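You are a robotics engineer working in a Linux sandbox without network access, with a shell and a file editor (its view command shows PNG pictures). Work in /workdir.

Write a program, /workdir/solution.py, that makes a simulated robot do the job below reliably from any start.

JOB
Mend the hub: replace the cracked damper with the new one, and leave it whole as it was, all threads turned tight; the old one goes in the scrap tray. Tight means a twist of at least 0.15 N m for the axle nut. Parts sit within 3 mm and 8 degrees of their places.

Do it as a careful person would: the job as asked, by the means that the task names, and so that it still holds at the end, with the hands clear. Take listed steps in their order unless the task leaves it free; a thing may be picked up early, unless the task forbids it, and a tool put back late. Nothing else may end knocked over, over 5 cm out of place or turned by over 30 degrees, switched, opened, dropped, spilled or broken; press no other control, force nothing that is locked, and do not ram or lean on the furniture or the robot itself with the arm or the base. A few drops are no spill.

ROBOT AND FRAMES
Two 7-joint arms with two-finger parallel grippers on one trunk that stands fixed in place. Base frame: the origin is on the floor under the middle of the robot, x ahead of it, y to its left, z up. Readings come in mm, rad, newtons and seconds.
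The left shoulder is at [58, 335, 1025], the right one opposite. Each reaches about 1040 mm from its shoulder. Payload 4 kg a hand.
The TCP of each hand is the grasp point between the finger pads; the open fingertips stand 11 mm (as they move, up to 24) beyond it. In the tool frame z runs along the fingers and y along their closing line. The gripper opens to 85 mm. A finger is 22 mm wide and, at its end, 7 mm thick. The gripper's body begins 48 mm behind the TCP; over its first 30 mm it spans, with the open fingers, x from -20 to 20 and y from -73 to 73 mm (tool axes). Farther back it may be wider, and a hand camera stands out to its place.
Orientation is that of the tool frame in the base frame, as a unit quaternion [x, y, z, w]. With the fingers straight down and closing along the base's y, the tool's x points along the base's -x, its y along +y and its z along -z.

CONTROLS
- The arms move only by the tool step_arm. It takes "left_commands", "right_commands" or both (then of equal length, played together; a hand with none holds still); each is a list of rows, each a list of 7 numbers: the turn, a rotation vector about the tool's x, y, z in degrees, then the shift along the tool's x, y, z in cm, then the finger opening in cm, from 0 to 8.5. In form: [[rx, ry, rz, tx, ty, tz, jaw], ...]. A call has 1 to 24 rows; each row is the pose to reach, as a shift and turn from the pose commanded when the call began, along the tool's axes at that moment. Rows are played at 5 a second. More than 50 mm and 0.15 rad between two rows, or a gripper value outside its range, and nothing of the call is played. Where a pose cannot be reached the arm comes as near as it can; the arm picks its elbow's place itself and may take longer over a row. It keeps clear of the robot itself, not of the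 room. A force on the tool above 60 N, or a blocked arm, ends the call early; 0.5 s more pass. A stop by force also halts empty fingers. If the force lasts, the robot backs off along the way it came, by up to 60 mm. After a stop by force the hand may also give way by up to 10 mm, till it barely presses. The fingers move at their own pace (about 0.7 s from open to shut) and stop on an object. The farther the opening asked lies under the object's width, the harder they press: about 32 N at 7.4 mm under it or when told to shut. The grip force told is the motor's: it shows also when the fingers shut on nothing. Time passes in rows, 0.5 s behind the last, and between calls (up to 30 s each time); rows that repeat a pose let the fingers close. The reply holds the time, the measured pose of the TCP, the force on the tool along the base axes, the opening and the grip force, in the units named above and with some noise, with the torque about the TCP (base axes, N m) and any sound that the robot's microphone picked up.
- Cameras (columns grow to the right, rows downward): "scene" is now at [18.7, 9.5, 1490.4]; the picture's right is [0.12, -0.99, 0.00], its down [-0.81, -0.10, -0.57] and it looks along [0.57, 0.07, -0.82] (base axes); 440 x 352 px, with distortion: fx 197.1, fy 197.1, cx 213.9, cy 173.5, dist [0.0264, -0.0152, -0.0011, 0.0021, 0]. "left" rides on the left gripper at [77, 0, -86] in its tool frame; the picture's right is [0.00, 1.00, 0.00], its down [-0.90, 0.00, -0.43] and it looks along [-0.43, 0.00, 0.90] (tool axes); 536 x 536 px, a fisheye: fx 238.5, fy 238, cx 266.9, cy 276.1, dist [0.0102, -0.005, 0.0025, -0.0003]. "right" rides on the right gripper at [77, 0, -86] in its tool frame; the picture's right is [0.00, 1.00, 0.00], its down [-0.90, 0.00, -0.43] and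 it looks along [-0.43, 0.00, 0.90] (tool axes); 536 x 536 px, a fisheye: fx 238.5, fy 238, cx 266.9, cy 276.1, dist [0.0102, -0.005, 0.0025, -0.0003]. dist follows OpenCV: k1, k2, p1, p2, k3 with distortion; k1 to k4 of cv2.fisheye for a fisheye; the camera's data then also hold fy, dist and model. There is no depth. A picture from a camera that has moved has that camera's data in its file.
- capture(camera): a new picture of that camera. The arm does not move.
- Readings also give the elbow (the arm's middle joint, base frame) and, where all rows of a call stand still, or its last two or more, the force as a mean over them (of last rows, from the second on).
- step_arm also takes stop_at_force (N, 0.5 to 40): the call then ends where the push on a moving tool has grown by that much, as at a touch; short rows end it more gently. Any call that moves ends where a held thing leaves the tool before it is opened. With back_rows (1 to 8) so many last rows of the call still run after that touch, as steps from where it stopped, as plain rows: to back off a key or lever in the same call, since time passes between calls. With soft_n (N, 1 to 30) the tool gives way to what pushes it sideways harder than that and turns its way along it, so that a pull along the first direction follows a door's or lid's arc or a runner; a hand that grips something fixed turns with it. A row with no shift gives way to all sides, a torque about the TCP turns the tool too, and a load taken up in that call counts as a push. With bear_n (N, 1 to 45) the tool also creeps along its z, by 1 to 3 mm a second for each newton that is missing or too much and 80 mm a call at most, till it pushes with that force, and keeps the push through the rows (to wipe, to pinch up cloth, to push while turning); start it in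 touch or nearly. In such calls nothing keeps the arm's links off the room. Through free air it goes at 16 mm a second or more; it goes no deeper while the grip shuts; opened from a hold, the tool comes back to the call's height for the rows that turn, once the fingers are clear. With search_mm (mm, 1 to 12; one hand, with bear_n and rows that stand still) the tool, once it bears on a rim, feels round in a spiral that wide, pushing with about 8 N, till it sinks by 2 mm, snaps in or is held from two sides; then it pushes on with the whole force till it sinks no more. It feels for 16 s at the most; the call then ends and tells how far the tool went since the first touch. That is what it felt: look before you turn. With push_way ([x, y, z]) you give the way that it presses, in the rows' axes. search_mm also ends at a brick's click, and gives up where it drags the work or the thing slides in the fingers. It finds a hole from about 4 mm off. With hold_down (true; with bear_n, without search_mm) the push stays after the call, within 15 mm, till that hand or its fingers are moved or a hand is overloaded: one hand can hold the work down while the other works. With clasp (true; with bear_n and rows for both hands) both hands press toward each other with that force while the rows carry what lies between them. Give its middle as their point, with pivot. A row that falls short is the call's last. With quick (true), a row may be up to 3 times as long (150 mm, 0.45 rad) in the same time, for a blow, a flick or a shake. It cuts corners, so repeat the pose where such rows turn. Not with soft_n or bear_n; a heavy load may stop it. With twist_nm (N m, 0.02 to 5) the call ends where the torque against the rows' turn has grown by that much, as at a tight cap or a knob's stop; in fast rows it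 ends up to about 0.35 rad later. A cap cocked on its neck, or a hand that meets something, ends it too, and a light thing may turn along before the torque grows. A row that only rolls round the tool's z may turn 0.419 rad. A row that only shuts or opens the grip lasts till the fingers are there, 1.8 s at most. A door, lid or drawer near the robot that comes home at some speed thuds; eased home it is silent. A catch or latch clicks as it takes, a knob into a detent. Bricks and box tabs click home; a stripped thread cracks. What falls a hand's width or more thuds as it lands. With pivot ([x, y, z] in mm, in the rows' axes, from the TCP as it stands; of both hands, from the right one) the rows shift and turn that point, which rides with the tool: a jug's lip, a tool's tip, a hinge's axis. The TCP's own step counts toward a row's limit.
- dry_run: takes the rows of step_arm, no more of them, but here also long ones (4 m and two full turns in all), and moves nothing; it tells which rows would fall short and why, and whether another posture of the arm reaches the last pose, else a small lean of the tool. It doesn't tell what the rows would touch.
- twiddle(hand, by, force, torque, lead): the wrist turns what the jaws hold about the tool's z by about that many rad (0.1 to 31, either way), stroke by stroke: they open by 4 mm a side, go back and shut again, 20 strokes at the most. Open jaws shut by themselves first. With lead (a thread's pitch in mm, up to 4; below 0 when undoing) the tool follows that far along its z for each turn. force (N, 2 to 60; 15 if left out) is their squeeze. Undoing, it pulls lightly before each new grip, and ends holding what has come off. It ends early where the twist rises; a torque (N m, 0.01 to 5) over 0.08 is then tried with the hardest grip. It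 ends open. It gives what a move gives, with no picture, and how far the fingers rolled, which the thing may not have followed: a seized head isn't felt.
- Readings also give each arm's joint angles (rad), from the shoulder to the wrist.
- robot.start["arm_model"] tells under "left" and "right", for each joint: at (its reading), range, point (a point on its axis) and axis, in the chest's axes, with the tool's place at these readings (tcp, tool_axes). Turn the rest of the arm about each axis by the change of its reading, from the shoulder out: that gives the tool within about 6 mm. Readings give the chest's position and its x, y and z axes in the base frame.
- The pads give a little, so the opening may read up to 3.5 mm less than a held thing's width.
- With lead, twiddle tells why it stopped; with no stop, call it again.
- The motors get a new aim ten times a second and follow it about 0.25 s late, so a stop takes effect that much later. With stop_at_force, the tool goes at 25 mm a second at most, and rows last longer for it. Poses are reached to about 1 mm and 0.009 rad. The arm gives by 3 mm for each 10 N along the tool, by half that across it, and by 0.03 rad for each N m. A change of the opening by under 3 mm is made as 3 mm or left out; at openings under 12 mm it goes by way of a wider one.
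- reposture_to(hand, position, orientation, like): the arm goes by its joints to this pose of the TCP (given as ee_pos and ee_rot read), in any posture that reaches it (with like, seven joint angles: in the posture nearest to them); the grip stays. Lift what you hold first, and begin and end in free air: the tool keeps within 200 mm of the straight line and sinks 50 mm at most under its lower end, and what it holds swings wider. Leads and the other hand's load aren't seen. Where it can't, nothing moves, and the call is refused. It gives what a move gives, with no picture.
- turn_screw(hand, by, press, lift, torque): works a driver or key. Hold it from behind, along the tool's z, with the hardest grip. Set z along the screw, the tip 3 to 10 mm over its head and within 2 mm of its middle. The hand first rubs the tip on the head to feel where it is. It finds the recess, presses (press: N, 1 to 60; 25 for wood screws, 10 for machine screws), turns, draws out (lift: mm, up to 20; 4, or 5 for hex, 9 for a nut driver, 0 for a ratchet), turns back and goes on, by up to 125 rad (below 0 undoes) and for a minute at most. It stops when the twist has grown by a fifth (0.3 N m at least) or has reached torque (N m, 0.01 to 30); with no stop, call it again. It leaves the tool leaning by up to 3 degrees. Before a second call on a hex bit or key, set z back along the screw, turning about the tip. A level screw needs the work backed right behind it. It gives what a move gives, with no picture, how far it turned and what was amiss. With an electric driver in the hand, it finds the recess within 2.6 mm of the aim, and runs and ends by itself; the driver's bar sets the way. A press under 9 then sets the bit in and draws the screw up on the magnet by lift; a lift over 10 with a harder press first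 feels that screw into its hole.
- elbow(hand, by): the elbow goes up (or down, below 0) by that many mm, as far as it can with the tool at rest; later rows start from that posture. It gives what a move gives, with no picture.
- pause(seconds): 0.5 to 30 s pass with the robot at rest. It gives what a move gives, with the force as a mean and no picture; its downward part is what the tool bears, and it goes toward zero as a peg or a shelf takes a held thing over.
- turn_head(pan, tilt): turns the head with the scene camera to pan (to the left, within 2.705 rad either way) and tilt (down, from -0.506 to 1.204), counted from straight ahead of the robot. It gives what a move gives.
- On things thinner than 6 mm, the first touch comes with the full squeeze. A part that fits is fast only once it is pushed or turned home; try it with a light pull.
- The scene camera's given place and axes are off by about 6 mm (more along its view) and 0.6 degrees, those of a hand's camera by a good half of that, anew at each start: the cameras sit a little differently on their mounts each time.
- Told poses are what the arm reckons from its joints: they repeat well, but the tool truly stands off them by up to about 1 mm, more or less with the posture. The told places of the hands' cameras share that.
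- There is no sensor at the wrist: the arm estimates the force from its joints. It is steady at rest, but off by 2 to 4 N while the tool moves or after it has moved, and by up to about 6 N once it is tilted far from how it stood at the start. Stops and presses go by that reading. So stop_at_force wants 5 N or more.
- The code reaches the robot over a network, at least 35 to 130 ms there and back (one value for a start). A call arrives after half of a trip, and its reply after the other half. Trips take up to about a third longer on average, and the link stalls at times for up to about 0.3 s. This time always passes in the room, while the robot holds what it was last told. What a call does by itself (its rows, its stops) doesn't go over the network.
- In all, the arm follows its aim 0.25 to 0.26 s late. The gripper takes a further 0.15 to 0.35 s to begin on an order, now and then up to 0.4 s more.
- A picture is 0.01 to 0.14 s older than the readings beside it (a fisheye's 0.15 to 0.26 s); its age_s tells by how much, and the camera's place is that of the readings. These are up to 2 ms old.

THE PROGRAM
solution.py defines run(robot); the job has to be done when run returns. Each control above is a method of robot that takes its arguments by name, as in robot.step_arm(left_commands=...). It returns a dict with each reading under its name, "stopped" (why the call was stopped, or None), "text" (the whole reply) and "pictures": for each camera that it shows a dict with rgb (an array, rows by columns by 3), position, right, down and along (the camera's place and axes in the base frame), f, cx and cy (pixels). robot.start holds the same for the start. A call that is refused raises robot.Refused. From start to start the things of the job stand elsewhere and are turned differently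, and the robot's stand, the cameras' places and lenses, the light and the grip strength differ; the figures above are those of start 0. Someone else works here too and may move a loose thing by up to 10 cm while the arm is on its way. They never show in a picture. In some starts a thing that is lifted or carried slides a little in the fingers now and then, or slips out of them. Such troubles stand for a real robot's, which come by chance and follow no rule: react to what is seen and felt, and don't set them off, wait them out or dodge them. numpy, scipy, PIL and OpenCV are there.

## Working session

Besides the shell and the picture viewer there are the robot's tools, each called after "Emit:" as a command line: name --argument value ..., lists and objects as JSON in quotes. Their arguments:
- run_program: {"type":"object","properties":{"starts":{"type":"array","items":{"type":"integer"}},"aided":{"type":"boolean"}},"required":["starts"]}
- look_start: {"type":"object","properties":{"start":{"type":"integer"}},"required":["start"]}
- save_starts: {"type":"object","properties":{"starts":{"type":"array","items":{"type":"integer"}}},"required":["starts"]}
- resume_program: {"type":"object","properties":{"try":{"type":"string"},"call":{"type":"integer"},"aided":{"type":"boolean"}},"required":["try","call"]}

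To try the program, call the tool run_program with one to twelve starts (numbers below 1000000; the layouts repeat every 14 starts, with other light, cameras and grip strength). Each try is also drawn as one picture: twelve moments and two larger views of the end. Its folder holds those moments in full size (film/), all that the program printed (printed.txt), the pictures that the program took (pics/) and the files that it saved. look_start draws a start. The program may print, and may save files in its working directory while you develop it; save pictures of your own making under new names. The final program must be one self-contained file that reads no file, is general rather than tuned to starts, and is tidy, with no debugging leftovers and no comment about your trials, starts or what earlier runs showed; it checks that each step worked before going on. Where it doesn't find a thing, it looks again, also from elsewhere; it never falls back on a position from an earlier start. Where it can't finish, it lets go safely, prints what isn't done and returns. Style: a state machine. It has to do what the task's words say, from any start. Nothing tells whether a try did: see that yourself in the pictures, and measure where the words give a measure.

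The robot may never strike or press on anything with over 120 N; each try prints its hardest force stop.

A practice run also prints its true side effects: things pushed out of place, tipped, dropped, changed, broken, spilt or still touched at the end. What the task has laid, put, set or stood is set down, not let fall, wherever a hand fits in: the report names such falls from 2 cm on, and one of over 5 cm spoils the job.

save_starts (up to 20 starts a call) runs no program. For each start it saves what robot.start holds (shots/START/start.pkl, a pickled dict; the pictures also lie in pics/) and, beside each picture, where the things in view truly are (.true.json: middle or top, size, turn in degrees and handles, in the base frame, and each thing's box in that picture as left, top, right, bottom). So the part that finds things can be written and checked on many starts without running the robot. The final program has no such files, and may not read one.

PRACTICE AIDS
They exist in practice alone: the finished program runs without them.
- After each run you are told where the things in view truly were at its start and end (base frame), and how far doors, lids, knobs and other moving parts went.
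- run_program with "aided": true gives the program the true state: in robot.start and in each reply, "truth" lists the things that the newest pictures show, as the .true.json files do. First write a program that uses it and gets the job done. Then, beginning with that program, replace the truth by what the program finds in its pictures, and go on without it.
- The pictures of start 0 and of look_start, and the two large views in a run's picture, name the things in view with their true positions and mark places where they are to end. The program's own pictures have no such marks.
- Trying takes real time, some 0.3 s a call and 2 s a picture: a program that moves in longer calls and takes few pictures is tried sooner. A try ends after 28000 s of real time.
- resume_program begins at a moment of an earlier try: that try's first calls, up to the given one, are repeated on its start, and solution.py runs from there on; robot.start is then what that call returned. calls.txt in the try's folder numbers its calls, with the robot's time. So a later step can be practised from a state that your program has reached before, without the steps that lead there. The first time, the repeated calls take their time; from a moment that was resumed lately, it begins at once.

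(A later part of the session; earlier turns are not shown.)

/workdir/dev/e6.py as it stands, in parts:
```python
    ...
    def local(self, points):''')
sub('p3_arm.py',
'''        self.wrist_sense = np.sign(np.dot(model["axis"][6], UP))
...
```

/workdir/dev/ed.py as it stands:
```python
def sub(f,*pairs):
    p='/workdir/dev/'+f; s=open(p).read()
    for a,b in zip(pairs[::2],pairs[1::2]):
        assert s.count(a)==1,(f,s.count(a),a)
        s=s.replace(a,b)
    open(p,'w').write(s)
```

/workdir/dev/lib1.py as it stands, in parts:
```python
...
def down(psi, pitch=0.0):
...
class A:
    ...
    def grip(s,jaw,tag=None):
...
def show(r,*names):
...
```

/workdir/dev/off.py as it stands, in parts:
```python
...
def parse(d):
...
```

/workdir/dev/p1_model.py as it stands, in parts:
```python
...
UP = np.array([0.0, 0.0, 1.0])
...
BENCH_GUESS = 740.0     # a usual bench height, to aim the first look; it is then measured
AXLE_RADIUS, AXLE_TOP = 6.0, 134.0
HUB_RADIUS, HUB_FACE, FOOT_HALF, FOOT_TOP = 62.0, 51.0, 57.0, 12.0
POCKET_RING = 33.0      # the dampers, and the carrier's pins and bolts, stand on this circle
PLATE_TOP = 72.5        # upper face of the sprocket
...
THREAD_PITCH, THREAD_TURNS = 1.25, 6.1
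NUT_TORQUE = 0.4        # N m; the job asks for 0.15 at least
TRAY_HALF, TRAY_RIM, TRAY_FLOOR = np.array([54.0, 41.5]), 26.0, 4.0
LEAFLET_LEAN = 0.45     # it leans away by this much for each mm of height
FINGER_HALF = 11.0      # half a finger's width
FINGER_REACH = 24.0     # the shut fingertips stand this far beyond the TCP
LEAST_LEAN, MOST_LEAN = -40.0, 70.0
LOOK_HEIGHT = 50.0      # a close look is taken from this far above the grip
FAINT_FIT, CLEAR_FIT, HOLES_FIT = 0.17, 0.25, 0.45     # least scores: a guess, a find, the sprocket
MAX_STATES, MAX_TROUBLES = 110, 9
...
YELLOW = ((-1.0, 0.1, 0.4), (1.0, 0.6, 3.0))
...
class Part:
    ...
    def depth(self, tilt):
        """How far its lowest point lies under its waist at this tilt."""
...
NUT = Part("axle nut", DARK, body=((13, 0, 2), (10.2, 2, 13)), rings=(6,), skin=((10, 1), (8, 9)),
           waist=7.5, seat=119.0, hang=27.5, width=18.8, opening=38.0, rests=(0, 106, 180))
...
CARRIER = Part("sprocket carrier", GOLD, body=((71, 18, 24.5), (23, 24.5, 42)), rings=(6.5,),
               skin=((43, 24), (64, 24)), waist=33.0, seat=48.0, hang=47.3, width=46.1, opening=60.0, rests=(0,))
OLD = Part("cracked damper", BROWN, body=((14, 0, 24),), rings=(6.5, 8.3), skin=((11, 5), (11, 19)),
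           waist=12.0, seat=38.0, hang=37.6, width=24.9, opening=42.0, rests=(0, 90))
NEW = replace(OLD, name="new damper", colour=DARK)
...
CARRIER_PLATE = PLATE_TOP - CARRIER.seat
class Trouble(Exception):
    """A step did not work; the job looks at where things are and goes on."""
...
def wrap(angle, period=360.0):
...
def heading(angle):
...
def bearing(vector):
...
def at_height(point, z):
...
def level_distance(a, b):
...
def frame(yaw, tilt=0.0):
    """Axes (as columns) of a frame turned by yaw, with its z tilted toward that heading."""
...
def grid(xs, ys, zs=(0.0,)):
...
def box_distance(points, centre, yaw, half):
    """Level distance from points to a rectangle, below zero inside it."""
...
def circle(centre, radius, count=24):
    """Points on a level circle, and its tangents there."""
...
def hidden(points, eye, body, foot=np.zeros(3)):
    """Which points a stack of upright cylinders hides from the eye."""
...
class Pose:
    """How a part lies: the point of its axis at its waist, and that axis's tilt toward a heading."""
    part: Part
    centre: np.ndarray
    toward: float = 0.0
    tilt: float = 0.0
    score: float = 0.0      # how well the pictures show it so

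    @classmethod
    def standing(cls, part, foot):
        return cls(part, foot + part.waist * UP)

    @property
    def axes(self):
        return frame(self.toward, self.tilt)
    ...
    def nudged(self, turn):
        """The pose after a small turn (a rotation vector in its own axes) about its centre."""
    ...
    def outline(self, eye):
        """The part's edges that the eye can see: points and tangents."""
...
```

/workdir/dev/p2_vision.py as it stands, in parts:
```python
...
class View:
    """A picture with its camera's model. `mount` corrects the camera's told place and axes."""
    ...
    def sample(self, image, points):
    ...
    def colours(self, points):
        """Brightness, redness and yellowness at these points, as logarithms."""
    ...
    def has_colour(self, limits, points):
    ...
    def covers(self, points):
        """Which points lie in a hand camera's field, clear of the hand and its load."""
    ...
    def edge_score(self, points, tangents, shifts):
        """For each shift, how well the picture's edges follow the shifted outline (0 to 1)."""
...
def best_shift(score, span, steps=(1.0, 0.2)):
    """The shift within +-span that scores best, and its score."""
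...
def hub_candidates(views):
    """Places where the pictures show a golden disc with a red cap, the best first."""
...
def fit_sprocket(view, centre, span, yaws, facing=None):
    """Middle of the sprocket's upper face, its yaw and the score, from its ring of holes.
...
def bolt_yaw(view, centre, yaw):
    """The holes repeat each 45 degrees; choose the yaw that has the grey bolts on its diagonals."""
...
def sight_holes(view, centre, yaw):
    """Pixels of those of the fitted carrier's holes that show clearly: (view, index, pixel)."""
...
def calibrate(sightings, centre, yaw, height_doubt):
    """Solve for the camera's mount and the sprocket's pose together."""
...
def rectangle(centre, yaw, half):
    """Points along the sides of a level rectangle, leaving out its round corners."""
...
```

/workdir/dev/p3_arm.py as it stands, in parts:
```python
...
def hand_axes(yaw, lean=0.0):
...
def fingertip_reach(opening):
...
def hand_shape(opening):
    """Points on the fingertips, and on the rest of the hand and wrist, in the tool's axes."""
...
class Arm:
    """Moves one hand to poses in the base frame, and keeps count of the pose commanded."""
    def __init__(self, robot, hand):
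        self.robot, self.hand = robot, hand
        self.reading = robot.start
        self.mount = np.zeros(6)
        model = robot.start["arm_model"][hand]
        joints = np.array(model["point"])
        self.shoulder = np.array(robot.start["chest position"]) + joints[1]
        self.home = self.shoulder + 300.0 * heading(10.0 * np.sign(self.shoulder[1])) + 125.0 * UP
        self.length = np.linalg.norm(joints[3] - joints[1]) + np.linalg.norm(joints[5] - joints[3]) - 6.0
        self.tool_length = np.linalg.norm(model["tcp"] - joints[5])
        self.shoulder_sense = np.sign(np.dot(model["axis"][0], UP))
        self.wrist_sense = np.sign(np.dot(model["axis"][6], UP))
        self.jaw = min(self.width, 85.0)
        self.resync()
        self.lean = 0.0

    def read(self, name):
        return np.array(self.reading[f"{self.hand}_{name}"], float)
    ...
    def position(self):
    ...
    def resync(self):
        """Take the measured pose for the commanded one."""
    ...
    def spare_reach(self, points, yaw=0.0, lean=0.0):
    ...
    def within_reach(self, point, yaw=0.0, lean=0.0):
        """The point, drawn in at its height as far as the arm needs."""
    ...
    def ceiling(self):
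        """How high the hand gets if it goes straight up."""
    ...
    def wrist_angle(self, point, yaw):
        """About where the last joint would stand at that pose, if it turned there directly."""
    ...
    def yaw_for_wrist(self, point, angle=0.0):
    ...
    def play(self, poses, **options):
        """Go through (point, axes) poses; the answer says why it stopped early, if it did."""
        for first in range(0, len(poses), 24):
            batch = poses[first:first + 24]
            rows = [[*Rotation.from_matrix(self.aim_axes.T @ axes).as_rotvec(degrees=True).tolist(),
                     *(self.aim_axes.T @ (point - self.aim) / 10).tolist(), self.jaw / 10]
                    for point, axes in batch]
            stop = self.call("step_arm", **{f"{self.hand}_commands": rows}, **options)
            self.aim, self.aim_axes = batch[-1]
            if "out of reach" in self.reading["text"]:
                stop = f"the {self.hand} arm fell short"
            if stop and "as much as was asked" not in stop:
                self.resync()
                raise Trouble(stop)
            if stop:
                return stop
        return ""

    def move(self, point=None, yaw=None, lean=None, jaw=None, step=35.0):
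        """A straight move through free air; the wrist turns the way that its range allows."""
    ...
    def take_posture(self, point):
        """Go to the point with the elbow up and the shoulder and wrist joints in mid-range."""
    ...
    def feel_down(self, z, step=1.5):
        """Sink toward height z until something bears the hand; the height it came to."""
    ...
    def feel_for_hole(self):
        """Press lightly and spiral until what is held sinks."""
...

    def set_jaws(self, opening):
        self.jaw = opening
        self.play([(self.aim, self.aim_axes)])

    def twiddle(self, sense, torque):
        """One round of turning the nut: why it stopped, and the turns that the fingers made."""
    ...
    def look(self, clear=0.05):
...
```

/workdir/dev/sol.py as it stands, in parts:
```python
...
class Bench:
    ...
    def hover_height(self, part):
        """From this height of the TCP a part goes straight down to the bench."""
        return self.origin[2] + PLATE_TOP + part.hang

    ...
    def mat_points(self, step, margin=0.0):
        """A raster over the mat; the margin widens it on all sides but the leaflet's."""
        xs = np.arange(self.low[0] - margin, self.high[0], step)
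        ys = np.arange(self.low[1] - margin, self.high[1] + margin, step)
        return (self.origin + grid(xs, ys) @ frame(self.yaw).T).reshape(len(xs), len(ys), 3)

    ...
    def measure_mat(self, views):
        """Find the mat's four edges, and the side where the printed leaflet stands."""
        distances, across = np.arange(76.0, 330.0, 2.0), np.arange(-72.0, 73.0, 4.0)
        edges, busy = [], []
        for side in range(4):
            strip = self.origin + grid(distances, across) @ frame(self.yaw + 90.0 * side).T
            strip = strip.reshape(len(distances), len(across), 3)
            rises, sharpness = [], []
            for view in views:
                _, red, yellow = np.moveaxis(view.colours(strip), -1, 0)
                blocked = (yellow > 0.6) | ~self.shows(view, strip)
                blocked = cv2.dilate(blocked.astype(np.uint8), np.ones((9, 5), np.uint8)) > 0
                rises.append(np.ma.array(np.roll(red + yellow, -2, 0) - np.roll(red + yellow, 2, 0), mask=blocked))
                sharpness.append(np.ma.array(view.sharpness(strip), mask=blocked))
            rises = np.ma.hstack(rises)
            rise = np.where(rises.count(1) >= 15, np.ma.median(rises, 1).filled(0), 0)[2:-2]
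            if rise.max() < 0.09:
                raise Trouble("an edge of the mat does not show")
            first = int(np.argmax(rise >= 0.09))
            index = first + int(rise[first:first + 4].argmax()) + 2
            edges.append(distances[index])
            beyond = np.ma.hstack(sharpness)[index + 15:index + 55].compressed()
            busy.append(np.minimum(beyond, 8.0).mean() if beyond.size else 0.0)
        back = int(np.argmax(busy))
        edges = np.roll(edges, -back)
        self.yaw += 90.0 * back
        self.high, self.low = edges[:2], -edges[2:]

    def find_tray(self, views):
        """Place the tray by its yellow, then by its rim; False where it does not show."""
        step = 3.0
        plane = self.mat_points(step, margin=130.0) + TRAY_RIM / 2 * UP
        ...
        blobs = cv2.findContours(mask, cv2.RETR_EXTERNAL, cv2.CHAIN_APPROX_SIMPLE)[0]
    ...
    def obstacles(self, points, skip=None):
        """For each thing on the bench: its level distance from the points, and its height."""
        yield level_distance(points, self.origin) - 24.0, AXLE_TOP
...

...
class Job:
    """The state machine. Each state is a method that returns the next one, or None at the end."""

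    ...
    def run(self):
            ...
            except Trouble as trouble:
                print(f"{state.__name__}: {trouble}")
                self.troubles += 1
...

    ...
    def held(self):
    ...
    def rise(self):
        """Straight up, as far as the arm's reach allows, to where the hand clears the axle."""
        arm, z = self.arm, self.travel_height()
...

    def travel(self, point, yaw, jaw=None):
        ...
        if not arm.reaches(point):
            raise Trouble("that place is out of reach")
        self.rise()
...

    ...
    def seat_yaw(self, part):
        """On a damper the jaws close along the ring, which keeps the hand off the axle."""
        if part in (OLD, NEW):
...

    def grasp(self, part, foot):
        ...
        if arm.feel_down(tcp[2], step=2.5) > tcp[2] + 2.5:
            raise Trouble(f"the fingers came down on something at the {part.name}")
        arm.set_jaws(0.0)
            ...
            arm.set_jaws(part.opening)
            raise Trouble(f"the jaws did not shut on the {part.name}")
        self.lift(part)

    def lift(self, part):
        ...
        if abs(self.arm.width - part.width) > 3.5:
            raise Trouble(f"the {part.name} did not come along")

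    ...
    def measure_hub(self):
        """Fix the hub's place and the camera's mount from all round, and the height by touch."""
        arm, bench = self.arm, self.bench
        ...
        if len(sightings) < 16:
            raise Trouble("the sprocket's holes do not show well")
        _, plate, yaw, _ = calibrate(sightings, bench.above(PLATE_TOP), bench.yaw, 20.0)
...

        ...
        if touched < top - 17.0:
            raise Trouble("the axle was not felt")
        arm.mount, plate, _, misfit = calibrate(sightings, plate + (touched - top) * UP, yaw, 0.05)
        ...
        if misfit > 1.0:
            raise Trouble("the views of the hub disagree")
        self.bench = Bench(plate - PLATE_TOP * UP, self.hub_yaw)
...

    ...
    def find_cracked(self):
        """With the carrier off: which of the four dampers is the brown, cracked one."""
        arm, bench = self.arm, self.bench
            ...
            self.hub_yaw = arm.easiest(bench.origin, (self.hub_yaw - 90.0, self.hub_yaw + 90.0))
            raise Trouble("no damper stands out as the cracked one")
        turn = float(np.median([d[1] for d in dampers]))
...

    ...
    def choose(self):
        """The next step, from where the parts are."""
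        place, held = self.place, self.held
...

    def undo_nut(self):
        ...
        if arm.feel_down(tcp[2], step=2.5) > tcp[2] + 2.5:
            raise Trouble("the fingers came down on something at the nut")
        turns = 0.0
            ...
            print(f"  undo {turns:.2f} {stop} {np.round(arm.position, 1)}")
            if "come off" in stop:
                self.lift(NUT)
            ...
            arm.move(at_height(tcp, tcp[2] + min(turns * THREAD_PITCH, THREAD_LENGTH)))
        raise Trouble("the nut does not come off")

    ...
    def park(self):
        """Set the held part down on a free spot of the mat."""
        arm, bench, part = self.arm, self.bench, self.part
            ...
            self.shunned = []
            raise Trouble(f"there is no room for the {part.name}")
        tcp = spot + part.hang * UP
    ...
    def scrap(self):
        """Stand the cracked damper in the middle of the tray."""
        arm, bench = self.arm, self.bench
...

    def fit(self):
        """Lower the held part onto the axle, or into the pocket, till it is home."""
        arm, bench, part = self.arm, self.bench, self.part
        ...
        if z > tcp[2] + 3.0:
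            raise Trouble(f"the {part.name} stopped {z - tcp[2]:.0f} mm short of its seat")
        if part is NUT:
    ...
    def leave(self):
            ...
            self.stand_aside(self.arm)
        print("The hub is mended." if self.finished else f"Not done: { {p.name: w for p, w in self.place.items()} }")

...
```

```bash
cd /workdir; python3 - <<'E'
import sys; sys.path.insert(0,'/workdir/dev')
from ed import sub
sub('p3_arm.py',
'''            if "out of reach" in self.reading["text"]:
                stop = f"the {self.hand} arm fell short"
            if stop and "as much as was asked" not in stop:
''','''            if "out of reach" in self.reading["text"]:
                stop = f"the {self.hand} arm fell short"
            felt = "as much as was asked" in stop or ("bear_n" in options and "left the tool" not in stop)
            if stop and not felt:
''',
'''        """Go through (point, axes) poses; the answer says why it stopped early, if it did."""
''','''        """Go through (point, axes) poses; True where a touch that was asked for ended it early."""
''',
'''            if stop:
                return stop
        return ""
''','''            if stop:
                return True
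        return False
''',
'''    def set_jaws(self, opening):
''','''    def wiggle(self):
        """Press lightly and turn to and fro, so that pins find their holes."""
        turns = [self.aim_axes @ frame(angle) for angle in (1, 2, 3, 4, 2, 0, -1, -2, -3, -4, -2, 0, 0)]
        self.play([(self.aim, axes) for axes in turns], bear_n=5.0)
        self.resync()
        return self.position[2]

    def set_jaws(self, opening):
''',
'''        self.resync()
        self.lean = 0.0

''','''        self.resync()

''')
E
cat > dev/p4_bench.py <<'E'
# ---------------------------------------------------------------- the bench

class Bench:
    """What is known of the bench: the hub's place, the mat, the tray and the parts."""

    def __init__(self, origin, yaw):
        self.origin = origin    # on the axle's line, at the height of the bench top
        self.yaw = yaw          # along the hub's foot; toward the leaflet once the mat is measured
        self.low, self.high = np.full(2, -100.0), np.full(2, 100.0)
        self.white = None       # the mat's colour
        self.tray = None        # (middle, yaw of its long side)
        self.fitted = {OLD, *STACK}
        self.loose = {}         # the pose of each part that lies about
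        self.pocket = None      # the direction from the axle in which the cracked damper sat

    # -- the lie of the land

    def above(self, height):
        return self.origin + height * UP

    def local(self, points):
        return (points - self.origin) @ frame(self.yaw)

    def seat(self, part):
        aside = POCKET_RING * heading(self.pocket) if part in (OLD, NEW) else 0.0
        return self.above(part.seat) + aside

    def hover_height(self, part):
        """From this height of the TCP a part goes straight down to the bench."""
        return self.origin[2] + PLATE_TOP + part.hang

    def mat_points(self, step, margin=0.0):
        """A raster over the mat; the margin widens it on all sides but the leaflet's."""
        xs = np.arange(self.low[0] - margin, self.high[0] + min(margin, 10.0), step)
        ys = np.arange(self.low[1] - margin, self.high[1] + margin, step)
        return (self.origin + grid(xs, ys) @ frame(self.yaw).T).reshape(len(xs), len(ys), 3)

    def hub_body(self):
        """The hub with what is now on its axle, as stacked cylinders; the axle comes last."""
        stack = [(r, part.seat + bottom, part.seat + top)
                 for part in STACK if part in self.fitted for r, bottom, top in part.body]
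        return [(HUB_RADIUS, 0.0, HUB_FACE), *stack, (AXLE_RADIUS, HUB_FACE, AXLE_TOP)]

    def obstacles(self, points, skip=None):
        """For each thing on the bench: its level distance from the points, and its height."""
        for radius, _, top in self.hub_body():
            yield level_distance(points, self.origin) - radius, top
        yield box_distance(points, self.origin, self.yaw, FOOT_HALF), FOOT_TOP
        if CARRIER not in self.fitted:
            start = self.yaw + 45.0 if self.pocket is None else self.pocket
            for turn in (0, 90, 180, 270)[0 if self.fitted & {OLD, NEW} else 1:]:
                middle = self.origin + POCKET_RING * heading(start + turn)
                yield level_distance(points, middle) - OLD.radius, OLD.seat + OLD.height
        if self.tray:
            outside = box_distance(points, *self.tray, TRAY_HALF)
            yield outside, TRAY_FLOOR
            yield np.abs(outside + 1.0) - 2.0, TRAY_RIM
        for part, pose in self.loose.items():
            if part != skip:
                for radius, _, top in part.body if pose.tilt == 0 else [(part.radius + 4, 0, 2 * part.radius)]:
                    yield level_distance(points, pose.centre) - radius, pose.bottom - self.origin[2] + top

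    def clearance(self, points, skip=None):
        return np.min([distance for distance, _ in self.obstacles(points, skip)], 0)

    def support(self, points, skip=None):
        """The height of what a thing would come to rest on at these points."""
        tops = [np.where((distance < 0) & (top < AXLE_TOP), top, 0.0) for distance, top in self.obstacles(points, skip)]
        return self.origin[2] + np.max(tops, 0)

    def leaflet_distance(self, points):
        local = self.local(points)
        return self.high[0] - 5.0 + LEAFLET_LEAN * local[..., 2] - local[..., 0]

    def in_tray(self, pose):
        return (self.tray is not None and box_distance(pose.centre, *self.tray, TRAY_HALF) < -8.0
                and pose.bottom < self.origin[2] + TRAY_FLOOR + 8.0)

    def hand_clearance(self, tcp, axes, opening, skip):
        """The least gap between the open hand at this pose and anything that stands above its tips."""
        tips, rest = (tcp + points @ axes.T for points in hand_shape(opening))
        points, lowest = np.vstack([tips, rest]), tips[:, 2].min()
        gaps = [np.maximum(distance, points[:, 2] - self.origin[2] - top).min()
                for distance, top in self.obstacles(points, skip) if self.origin[2] + top > lowest + 1.5]
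        low = points[points[:, 2] < self.origin[2] + 290.0]
        return float(min(rest[:, 2].min() - lowest + 5.0, self.leaflet_distance(low).min() + 10.0, *gaps))

    def free_spots(self, part, keep_clear=()):
        """Points of the mat on which a part can stand: with the gap round it, and the way to the edge."""
        points = self.mat_points(5.0).reshape(-1, 3)
        local = self.local(points)[:, :2]
        room = part.radius if part is CARRIER else part.opening / 2 + 10
        footing = 42.0 if part is CARRIER else part.radius + 8.0
        gap = np.minimum(self.clearance(points, skip=part), self.leaflet_distance(points + 15 * UP)) - room
        for middle, radius in keep_clear:
            gap = np.minimum(gap, level_distance(points, middle) - radius - part.radius)
        inset = np.minimum(local - self.low, self.high - local).min(1) - footing
        good = (gap >= 0) & (inset >= 0)
        return points[good], gap[good], inset[good]

    # -- seeing

    def shows(self, view, points):
        return view.covers(points) & ~hidden(points, view.eye, self.hub_body(), self.origin)

    def measure_mat(self, views):
        """Find the mat's four edges and its colour, and the side where the printed leaflet stands."""
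        distances, across = np.arange(76.0, 330.0, 2.0), np.arange(-72.0, 73.0, 4.0)
        edges, busy = [], []
        for side in range(4):
            strip = self.origin + grid(distances, across) @ frame(self.yaw + 90.0 * side).T
            strip = strip.reshape(len(distances), len(across), 3)
            rises, sharpness = [], []
            for view in views:
                _, red, yellow = np.moveaxis(view.colours(strip), -1, 0)
                blocked = (yellow > 0.6) | ~self.shows(view, strip)
                blocked = cv2.dilate(blocked.astype(np.uint8), np.ones((9, 5), np.uint8)) > 0
                rises.append(np.ma.array(np.roll(red + yellow, -2, 0) - np.roll(red + yellow, 2, 0), mask=blocked))
                sharpness.append(np.ma.array(view.sharpness(strip), mask=blocked))
            rises = np.ma.hstack(rises)
            rise = np.where(rises.count(1) >= 15, np.ma.median(rises, 1).filled(0), 0)[2:-2]
            if rise.max() < 0.09:
                raise Trouble("an edge of the mat does not show")
            first = int(np.argmax(rise >= 0.09))
            index = first + int(rise[first:first + 4].argmax()) + 2
            edges.append(distances[index])
            beyond = np.ma.hstack(sharpness)[index + 15:index + 55].compressed()
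            busy.append(np.minimum(beyond, 8.0).mean() if beyond.size else 0.0)
        back = int(np.argmax(busy))
        edges = np.roll(edges, -back)
        self.yaw += 90.0 * back
        self.high, self.low = edges[:2], -edges[2:]
        points = self.mat_points(8.0)
        self.white = np.median(np.vstack([view.colours(points)[self.shows(view, points)] for view in views]), 0)

    def find_tray(self, views):
        """Place the tray by its yellow, then by its rim; False where it does not show."""
        step = 3.0
        plane = self.mat_points(step, margin=130.0) + TRAY_RIM / 2 * UP
        votes = sum((view.colours(plane)[..., 2] > 0.62) & self.shows(view, plane) for view in views)
        mask = cv2.morphologyEx((votes > 0).astype(np.uint8), cv2.MORPH_OPEN, np.ones((3, 3), np.uint8))
        blobs = cv2.findContours(mask, cv2.RETR_EXTERNAL, cv2.CHAIN_APPROX_SIMPLE)[0]
        if not blobs:
            return False
        blob = cv2.convexHull(max(blobs, key=cv2.contourArea))
        if cv2.contourArea(blob) * step ** 2 < 2 * TRAY_HALF.prod():
            return False
        corners = plane[blob[:, 0, 1], blob[:, 0, 0], :2].astype(np.float32)
        middle, _, slant = cv2.minAreaRect(corners)
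        middle = at_height(middle, self.origin[2] + TRAY_RIM)

        def attempt(yaw):
            points, tangents = rectangle(middle, yaw, TRAY_HALF)
            sights = [(view, self.shows(view, points)) for view in views]
            total = max(sum(seen.sum() for _, seen in sights), len(points))
            shift, score = best_shift(
                lambda s: sum((v.edge_score(points[seen], tangents[seen], s) * seen.sum() / total
                               for v, seen in sights if seen.any()), np.zeros(len(s))), (16, 16, 0), steps=(1.5,))
            return score, yaw, middle + shift

        score, yaw, middle = max((attempt(slant + quarter + turn) for quarter in (0, 90)
                                  for turn in np.arange(-15, 16, 3)), key=lambda a: a[0])
        if score > 0.3:
            self.tray = (at_height(middle, self.origin[2]), yaw)
        return score > 0.3

    def tray_floor_shows(self, view):
        """Whether the tray's yellow floor lies round the place where its middle should be."""
        ring = circle(self.tray[0] + TRAY_FLOOR * UP, 25.0)[0]
        seen = self.shows(view, ring)
        return seen.any() and view.has_colour(YELLOW + self.white, ring)[seen].mean() > 0.7

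    def refine(self, pose, views, span, steps=(1.0, 0.25)):
        """The pose, shifted within +-span to where the pictures show the part best."""
        skin, limits, sights = pose.skin(), pose.part.colour + self.white, []
        for view in views:
            points, tangents = pose.outline(view.eye)
            seen = self.shows(view, points)
            if seen.mean() > 0.55:
                sights.append((view, points[seen], tangents[seen]))

        def match(shifts):
            total = np.zeros(len(shifts))
            for view, points, tangents in sights:
                coloured = view.has_colour(limits, shifts[:, None] + skin).mean(1)
                total += view.edge_score(points, tangents, shifts) * np.minimum(0.2 + 1.6 * coloured, 1.0)
            return total / (len(sights) + 0.15)

        shift, score = best_shift(match, span, steps)
        return replace(pose, centre=pose.centre + shift, score=score) if sights else replace(pose, score=0.0)

    def hints(self, part, views, points, count, least_views):
        """Of these points, the few round which the pictures show the part's colour and some edges."""
        skins = points[:, None] + Pose(part, np.zeros(3)).skin()
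        total, witnesses = np.zeros(len(points)), np.zeros(len(points))
        for view in views:
            seen = self.shows(view, points)
            likeness = view.has_colour(part.colour + self.white, skins) * view.sample(view.texture, skins)
            total += seen * likeness.mean(1)
            witnesses += seen
        merit, found = total / (np.maximum(witnesses, least_views) + 0.15), []
        while len(found) < count and merit.max() > 0.04:
            found.append(points[merit.argmax()])
            merit[np.linalg.norm(points - found[-1], axis=1) < 16.0] = 0.0
        return found

    def pose_near(self, part, views, centre, span):
        """The likeliest pose of a part near this point: resting flat, or propped against something."""
        floor = self.support(centre, skip=part)
        def all_round(tilt, step):
            last = 1 if tilt % 180 == 0 else 180 if part.reversible and tilt == 90 else 360
            return [Pose(part, centre, toward, tilt) for toward in range(0, last, step)]

        resting = [self.refine(replace(pose, centre=at_height(centre, floor + part.depth(tilt))), views,
                               (span, span, 0), (2.0,)) for tilt in part.rests for pose in all_round(tilt, 20)]
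        best = self.polish(max(resting, key=lambda p: p.score), views, free=False)
        around = circle(centre, part.radius + span)[0]
        if floor > self.origin[2] or self.clearance(around, skip=part).min() < 2.0:
            propped = [self.refine(pose, views, (span, span, span), (span / 2,))
                       for tilt in range(0, max(part.rests[-1], 30) + 1, 30) for pose in all_round(tilt, 45)]
            for pose in sorted(propped, key=lambda p: -p.score)[:3]:
                pose = self.polish(pose, views, free=True)
                if pose.score > 1.12 * best.score and pose.bottom > self.origin[2] - 3.0:
                    best = replace(pose, score=pose.score / 1.12, tilt=0.0 if pose.tilt < 9.0 else pose.tilt)
        return best

    def polish(self, pose, views, free):
        """Improve a pose by ever smaller steps; unless `free`, its tilt and height stay."""
        for turn, shift in ((12.0, 1.5), (6.0, 1.0), (3.0, 0.5)):
            if free:
                tries = [pose.nudged(t) for t in grid((-turn, 0, turn), (-turn, 0, turn))]
            else:
                tries = [replace(pose, toward=pose.toward + t) for t in (0, -turn, turn)]
            span = (shift, shift, shift if free else 0)
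            pose = max((self.refine(p, views, span, (shift,)) for p in tries), key=lambda p: p.score)
        return pose

    def guesses(self, part, views):
        """Poses in which the pictures may show a part, on the bench or on the hub; the likeliest first."""
        ground = self.mat_points(4.0, margin=120.0).reshape(-1, 3)
        ground = ground[level_distance(ground, self.origin) > HUB_RADIUS]
        ground[:, 2] = self.support(ground, skip=part) + part.waist
        across = np.arange(-80.0, 81.0, 4.0)
        air = self.origin + grid(across, across, np.arange(HUB_FACE, AXLE_TOP + 20.0, 6.0))
        over = air[:, 2] - self.support(air, skip=part)
        air = air[(over > 2.0) & ((over < part.waist + 25.0) | (level_distance(air, self.origin) < 9.0))]
        hints = self.hints(part, views, ground, 8, 1) + self.hints(part, views, air, 8, 2)
        poses = [self.pose_near(part, views, hint, 6.0) for hint in hints]
        return sorted((pose for pose in poses if self.credible(pose, FAINT_FIT)), key=lambda p: -p.score)

    def credible(self, pose, least):
        """A good enough fit, and not just another thing taken for the part."""
        inside = [distance < pose.part.radius * 0.15 - 3.0 and pose.centre[2] < self.origin[2] + top < self.above(AXLE_TOP)[2]
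                  for distance, top in self.obstacles(pose.centre, skip=pose.part)]
        return pose.score > least and not any(inside)


E
cat > dev/p5_job.py <<'E'
# ---------------------------------------------------------------- the job

class Job:
    """The state machine. Each state is a method that returns the next one, or None at the end."""

    def __init__(self, robot):
        self.robot = robot
        self.arms = [Arm(robot, hand) for hand in ("left", "right")]
        self.arm = self.arms[0]
        self.bench = None
        self.views = [View(picture) for picture in robot.start["pictures"].values()]
        self.part = None            # the part that the present state works on
        self.held = None            # the part in the fingers
        self.askew = None           # (its pose, the hand's pose) if it was not taken in the working grip
        self.misfit = False         # it would not go home in this grip
        self.lost = {}              # for each missing part, where it was last known to be
        self.hub_yaw = None         # the hand's yaw for work on the axle
        self.carrier_yaw = None     # the carrier's yaw as it was found
        self.grip_yaw = {}          # the hand's yaw when it set each part down
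        self.shunned = []           # spots where a part could not be set down
        self.nut_turns = 0.0        # how far the nut stands off its seat, in turns
        self.nut_tight = self.finished = False
        self.troubles = self.head_turns = 0

    def run(self):
        state = self.find_hub
        for _ in range(MAX_STATES):
            try:
                state = state()
            except Trouble as trouble:
                print(f"{state.__name__}: {trouble}")
                self.troubles += 1
                state = self.recover if self.troubles <= MAX_TROUBLES else None
            if state is None:
                break
        self.leave()

    # -- helpers: moving

    def travel_height(self):
        hang = FINGER_REACH + 8.0
        if self.held:
            hang = self.held.hang + (0.7 * self.held.radius + 5.0 if self.askew else 0.0)
        return self.bench.origin[2] + AXLE_TOP + hang + 10.0

    def rise(self):
        """Straight up, as far as the arm's reach allows, to where the hand clears the axle."""
        arm, z = self.arm, self.travel_height()
        for height in (min(z, arm.ceiling()), z):
            if arm.aim[2] < height - 1.0:
                point = arm.within_reach(at_height(arm.aim, height), arm.yaw, arm.lean)
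                arm.move(point, step=12.0 if self.held else 30.0)

    def travel(self, point, yaw, jaw=None, lean=0.0):
        """Up, across above everything with the fingers down, into the lean and down to the point."""
        arm = self.arm
        if arm.spare_reach(point, yaw, lean) < -0.5:
            raise Trouble("that place is out of reach")
        self.rise()
        if arm.lean:
            arm.move(arm.within_reach(arm.aim), lean=0.0, step=15.0)
        over = at_height(point, max(point[2], self.travel_height()))
        arm.move(arm.within_reach(over), yaw, 0.0, jaw, step=25.0 if self.held else 35.0)
        if lean:
            arm.move(arm.within_reach(over, yaw, lean), lean=lean, step=15.0)
        if np.linalg.norm(arm.aim - point) > 1.0:
            arm.move(point, step=20.0)

    def look_round(self, place=None):
        """Three pictures from above a place (the axle, if none), with the wrist turned between them."""
        arm, bench, views = self.arm, self.bench, []
        point = at_height(bench.origin if place is None else place, self.travel_height())
        point = arm.within_reach(point + heading(bench.yaw) * min(0.0, bench.leaflet_distance(point) - 85.0))
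        side = 1.0 if arm.wrist_angle(point, arm.yaw) > 0 else -1.0
        for wrist in (110.0 * side, 0.0, -110.0 * side):
            self.travel(point, arm.yaw_for_wrist(point, wrist), None if self.held else 85.0)
            views.append(arm.look(clear=-0.47 if self.held is CARRIER else 0.05))
        return views

    def stand_aside(self, arm):
        wrist = np.clip(arm.wrist_angle(arm.aim, arm.yaw), -130.0, 130.0)
        arm.move(arm.home, arm.yaw_for_wrist(arm.home, wrist), 0.0)

    # -- helpers: planning

    def merit(self, tcp, yaw, lean, opening, skip):
        """How good a pose of the hand is, by the room round it and the wrist's ease; and that room."""
        gap = self.bench.hand_clearance(tcp, hand_axes(yaw, lean), opening, skip)
        strain = self.arm.strain(tcp, yaw)
        return min(gap, 15.0) - 0.02 * strain - max(0.0, strain - 135.0), gap

    def roomiest_yaw(self, tcp, yaws, opening, skip):
        return max(yaws, key=lambda yaw: self.merit(tcp, yaw, 0.0, opening, skip))

    def seat_yaw(self, part):
        """On a damper the jaws close along the ring, which keeps the hand off the axle."""
        if part in (OLD, NEW):
            inward = self.bench.pocket + 180.0
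            return inward if self.arm.strain(self.bench.seat(part), inward) < 125.0 else self.bench.pocket
        return self.hub_yaw

    def parking_spot(self, part, keep_clear):
        """The roomiest place on the mat for a part that the hand reaches with its fingers down."""
        points, gap, inset = self.bench.free_spots(part, keep_clear)
        spare = self.arm.spare_reach(points + (PLATE_TOP + part.hang) * UP)
        if not (spare >= 0).any():
            self.shunned = []
            raise Trouble(f"there is no room for the {part.name}")
        merit = np.minimum(gap, 25.0) + 0.15 * np.minimum(inset, 40.0) + 0.1 * np.minimum(spare, 50.0)
        merit -= 0.01 * level_distance(points, self.bench.origin)
        return points[np.where(spare >= 0, merit, -np.inf).argmax()]

    def room_for_carrier(self, part):
        """The spots to keep clear when this part is set down."""
        if part is not CARRIER and CARRIER in self.bench.fitted and NEW not in self.bench.fitted:
            return self.shunned + [(self.parking_spot(CARRIER, self.shunned), CARRIER.radius)]
        return self.shunned

    @staticmethod
    def righting(pose, yaw, lean):
        """For a grip at this yaw and lean: the lean that rights the part most, and the tilt that is left."""
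        axis, period = pose.axes[:, 2], 180.0 if pose.part.reversible else 360.0
        if abs(axis @ heading(yaw + 90.0)) > 0.5:
            return lean, pose.tilt
        tip = np.degrees(np.arctan2(axis @ heading(yaw), axis[2])) % period
        finals = [(np.clip(lean - t, LEAST_LEAN / 2, MOST_LEAN), t) for t in (tip, tip - period)]
        return min(((final, abs(t + final - lean)) for final, t in finals), key=lambda option: option[1])

    def awkward_grip(self, pose):
        """The best way to take a part as it lies: the TCP's place, the yaw and the lean."""
        part, options = pose.part, []
        step = 15.0 if min(pose.tilt, 180.0 - pose.tilt) < 9.0 else 90.0 if part.reversible and pose.tilt > 70.0 else 180.0
        for yaw in pose.toward + np.arange(0.0, 360.0, step):
            for lean in np.arange(LEAST_LEAN, 41.0, 5.0):
                axes = hand_axes(yaw, lean)
                # The fingertips stop just short of what the part rests on, or of the carrier's plate.
                up, room = (pose.axes[:, 2], part.waist - CARRIER_PLATE) if part is CARRIER else (UP, part.depth(pose.tilt))
                slant = axes[:, 0] @ up
                aside = min(FINGER_HALF * abs(slant), 5.0) * np.sign(slant)
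                bite = min((room - 1.5 - FINGER_HALF * abs(slant) + aside * slant) / max(-axes[:, 2] @ up, 0.1), 8.0)
                tcp = pose.centre + axes @ [aside, 0.0, bite - fingertip_reach(part.width)]
                if bite > -1.5 and self.arm.spare_reach(tcp + 25.0 * UP, yaw, lean) > 0:
                    final, left = self.righting(pose, yaw, lean)
                    merit, gap = self.merit(tcp, yaw, lean, part.opening, part)
                    merit = min(merit, 6.0) + min(bite, 4.0) - 0.15 * max(left - 15.0, 0.0) - 0.04 * (abs(lean) + abs(final))
                    options += [(merit, tcp, yaw, lean)] if gap > -1.0 else []
        if not options:
            raise Trouble(f"the fingers cannot get at the {part.name} where it lies")
        return max(options, key=lambda option: option[0])[1:]

    # -- helpers: gripping

    def grasp(self, part, tcp, top):
        """From above the part, whose top is at this height: sink round it, shut the jaws and lift it."""
        arm = self.arm
        arm.move(at_height(tcp, min(arm.aim[2], top + FINGER_REACH + 5.0)), step=20.0)
        touched = arm.feel_down(tcp[2], step=2.5)
        if touched > tcp[2] + 2.5:
            raise Trouble(f"the fingers came down on something at the {part.name}")
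        arm.set_jaws(0.0)
        if not (arm.gripping and part.width - 4.0 < arm.width < part.width + 9.0):
            raise Trouble(f"the jaws did not shut on the {part.name}")
        self.lift(part)

    def lift(self, part):
        arm = self.arm
        self.held = part
        self.bench.fitted.discard(part)
        self.bench.loose.pop(part, None)
        arm.move(arm.aim + 20.0 * UP, step=5.0)
        self.rise()
        if not arm.gripping:
            raise Trouble(f"the {part.name} did not come along")

    def let_go(self):
        """Open the jaws; the part counts as lost until it is seen or felt in its place."""
        part = self.held
        self.lost[part] = self.arm.position
        self.held, self.askew, self.misfit = None, None, False
        self.arm.set_jaws(part.opening)

    def lose(self, part):
        if part in self.bench.loose:
            self.lost[part] = self.bench.loose.pop(part).centre

    def note(self, pose):
        self.bench.loose[pose.part] = pose
        self.lost.pop(pose.part, None)

    def see_standing(self, part, foot, span):
        """Look closely for a part that should stand near `foot`: its pose, or None."""
        view = self.arm.look()
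        if part is not CARRIER:
            pose = self.bench.refine(Pose.standing(part, foot), [view], (span, span, 0))
            return pose if pose.score > CLEAR_FIT else None
        plate, yaw, score = fit_sprocket(view, foot + CARRIER_PLATE * UP, (span, span, 0), np.arange(0.0, 45.0, 3.0))
        pose = Pose.standing(part, plate - CARRIER_PLATE * UP)
        return replace(pose, toward=bolt_yaw(view, plate, yaw), score=score) if score > HOLES_FIT else None

    def set_down(self, foot):
        """From above: stand the held part here, and see that it stays. False if something is in the way."""
        arm, part = self.arm, self.held
        tcp = foot + part.hang * UP
        arm.move(tcp + 35.0 * UP, step=20.0)
        if arm.feel_down(tcp[2] + 11.0, step=4.0) > tcp[2] + 13.0 or arm.feel_down(tcp[2] - 5.0) > tcp[2] + 8.0:
            self.rise()
            return False
        self.grip_yaw[part] = arm.yaw
        self.let_go()
        arm.move(arm.within_reach(tcp + LOOK_HEIGHT * UP), step=15.0)
        pose = self.see_standing(part, foot, 8.0)
        if pose:
            self.note(pose)
        return True

    def reach_nut(self):
        """Bring the fingers round the nut, at the height that its turns have brought it to."""
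        arm = self.arm
        lift = THREAD_PITCH * np.clip(self.nut_turns, 0.0, THREAD_TURNS)
        tcp = self.bench.seat(NUT) + (NUT.hang - 0.5 + lift) * UP
        if np.linalg.norm(arm.aim - tcp) < 10.0:
            arm.move(tcp)
            return
        self.travel(tcp + 20.0 * UP, self.hub_yaw, NUT.opening)
        if arm.feel_down(tcp[2], step=2.5) > tcp[2] + 2.5:
            raise Trouble("the fingers came down on something at the nut")

    # -- states: finding things

    def find_hub(self):
        for guess in hub_candidates(self.views):
            arm, other = sorted(self.arms, key=lambda a: level_distance(guess, a.shoulder))
            self.arm = arm
            self.stand_aside(other)
            arm.take_posture(arm.home)
            stand = guess - 80.0 * heading(bearing(guess - arm.shoulder))
            stand = arm.within_reach(at_height(stand, BENCH_GUESS + 330.0))
            arm.move(stand, arm.yaw_for_wrist(stand), jaw=85.0)
            overview = arm.look()
            for middle in hub_candidates([overview]):
                plate, yaw, score = fit_sprocket(overview, middle, (12, 12, 12), np.arange(0.0, 45.0, 3.0))
                if score > FAINT_FIT:
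                    self.bench, self.views = Bench(plate - PLATE_TOP * UP, yaw), [overview]
                    return self.measure_hub
        return self.look_elsewhere

    def look_elsewhere(self):
        pans = (0.0, 0.8, -0.8)
        if self.head_turns == len(pans):
            return None
        for arm in self.arms:
            self.stand_aside(arm)
        self.robot.turn_head(pan=pans[self.head_turns], tilt=0.9)
        self.head_turns += 1
        self.views = [View(self.robot.capture(camera=name)["pictures"][name]) for name in ("scene", "left", "right")]
        return self.find_hub

    def measure_hub(self):
        """Fix the hub's place and the camera's mount from all round, and the height by touch."""
        arm, bench = self.arm, self.bench
        bench.high[0] = np.inf
        views = self.look_round() + self.views
        sightings = []
        for view in views:
            plate, yaw, _ = fit_sprocket(view, bench.above(PLATE_TOP), (14, 14, 8), [bench.yaw])
            sightings += sight_holes(view, plate, yaw)
        if len(sightings) < 16:
            raise Trouble("the sprocket's holes do not show well")
        _, plate, yaw, _ = calibrate(sightings, bench.above(PLATE_TOP), bench.yaw, 20.0)
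        yaws = bolt_yaw(views[1], plate, yaw) + 90.0 * np.arange(4)
        self.hub_yaw = self.carrier_yaw = min(yaws, key=lambda y: arm.strain(plate, y))

        top = plate[2] - PLATE_TOP + AXLE_TOP + FINGER_REACH
        arm.move(at_height(plate, top + 18.0), self.hub_yaw, jaw=0.0)
        touched = arm.feel_down(top - 20.0)
        arm.move(at_height(plate, touched + 18.0))
        if touched < top - 17.0:
            raise Trouble("the axle was not felt")
        arm.mount, plate, _, misfit = calibrate(sightings, plate + (touched - top) * UP, yaw, 0.05)
        if misfit > 1.0:
            raise Trouble("the views of the hub disagree")
        bench.origin, bench.yaw = plate - PLATE_TOP * UP, self.hub_yaw
        bench.measure_mat(views)
        self.lost[NEW] = bench.origin
        self.take_stock(views)
        return self.choose

    def take_stock(self, views):
        """Bring the places of the tray and the loose parts up to date, and go after the lost ones."""
        bench = self.bench
        bench.find_tray(views)
        for part, pose in list(bench.loose.items()):
            if 0.0 < bench.refine(pose, views, (3, 3, 0), (1.0,)).score < FAINT_FIT:
                self.lose(part)
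        for part in sorted(self.lost, key=lambda p: -p.radius):
            for guess in bench.guesses(part, views)[:3]:
                pose = bench.pose_near(part, self.look_round(guess.centre), guess.centre, 8.0)
                if bench.credible(pose, CLEAR_FIT):
                    self.note(pose)
                    break

    def survey(self):
        """Look for what is missing: first where it was, then from all over the mat."""
        bench = self.bench
        corners = bench.origin + grid(*np.transpose([bench.low + 60.0, bench.high - 60.0])) @ frame(bench.yaw).T
        for place in [*self.lost.values(), bench.origin, *corners]:
            self.take_stock(self.look_round(place))
            if bench.tray and not self.lost:
                return self.choose
        self.troubles += MAX_TROUBLES // 2
        raise Trouble(f"not found: {', '.join(part.name for part in self.lost) or 'scrap tray'}")

    def find_cracked(self):
        """With the carrier off: which of the four dampers is the brown, cracked one."""
        arm, bench = self.arm, self.bench
        self.travel(at_height(bench.origin, self.travel_height()), self.hub_yaw, jaw=85.0)
        view = arm.look()
        stump = replace(OLD, body=((OLD.radius, HUB_FACE - OLD.seat, OLD.height),))
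        dampers = []
        for direction in self.carrier_yaw + 45.0 + 90.0 * np.arange(4):
            foot = bench.above(OLD.seat) + POCKET_RING * heading(direction)
            points, tangents = Pose.standing(stump, foot).outline(view.eye)
            foot = foot + best_shift(lambda s: view.edge_score(points, tangents, s), (3, 3, 0))[0]
            red = np.median(view.colours(circle(foot + OLD.height * UP, 11.0)[0])[:, 1])
            dampers.append((red, wrap(bearing(foot - bench.origin) - direction), direction))
        dampers.sort()
        if dampers[-1][0] - dampers[-2][0] < 0.08:
            self.hub_yaw = min((self.hub_yaw - 90.0, self.hub_yaw + 90.0), key=lambda y: arm.strain(bench.origin, y))
            raise Trouble("no damper stands out as the cracked one")
        turn = float(np.median([d[1] for d in dampers]))
        self.carrier_yaw += turn
        bench.pocket = dampers[-1][2] + turn
        return self.choose

    # -- states: handling

    def choose(self):
        """The next step, from where the parts are."""
        bench = self.bench
        if self.askew:
            return self.stand_up
        if self.lost or bench.tray is None:
            return self.survey
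        scrapped = OLD in bench.loose and bench.in_tray(bench.loose[OLD])
        strays = [part for part, pose in bench.loose.items() if not (part is OLD and scrapped)
                  and (pose.tilt or pose.bottom > bench.origin[2] + 2.0)]
        if NEW in bench.fitted and scrapped:
            wanted = next((part for part in STACK if part not in bench.fitted), None)
        elif OLD in bench.fitted:
            wanted = next((part for part in STACK[::-1] if part in bench.fitted), OLD)
        else:
            wanted = NEW if scrapped else OLD
        self.part = self.held or next(iter(strays), wanted)
        if self.held:
            if self.held is not wanted or self.misfit or strays or OLD in bench.fitted:
                return self.park
            return self.scrap if wanted is OLD else self.fit
        if self.part is None:
            return self.check if self.nut_tight else self.tighten
        if self.part in bench.loose:
            return self.rescue if bench.loose[self.part].tilt else self.fetch
        if self.part is OLD and bench.pocket is None:
            return self.find_cracked
        return self.undo_nut if self.part is NUT else self.take_off

    def undo_nut(self):
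        for attempt in range(6):
            self.reach_nut()
            stop, turns = self.arm.twiddle(-1, 0.6 + 0.3 * attempt)
            self.nut_turns += turns
            if "come off" in stop:
                self.lift(NUT)
                return self.choose
        raise Trouble("the nut does not come off")

    def take_off(self):
        part, bench = self.part, self.bench
        if part is CARRIER:
            self.take_stock(self.look_round())
        foot = bench.seat(part)
        self.travel(at_height(foot, self.travel_height()), self.seat_yaw(part), part.opening)
        self.grasp(part, foot + part.hang * UP, foot[2] + part.height)
        return self.choose

    def park(self):
        """Set the held part down on a free spot of the mat."""
        arm, part = self.arm, self.held
        spot = self.parking_spot(part, self.room_for_carrier(part))
        yaws = [self.hub_yaw] if part is CARRIER else self.hub_yaw + np.arange(0.0, 360.0, 15.0)
        yaw = self.roomiest_yaw(spot + part.hang * UP, yaws, part.opening, part)
        self.travel(at_height(spot, self.bench.hover_height(part)), yaw)
        bare = True
        if part is not CARRIER:
            view = arm.look(clear=-0.06)
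            ground = spot + grid(*[np.linspace(-1.0, 1.0, 21) * (part.radius + 4.0)] * 2)
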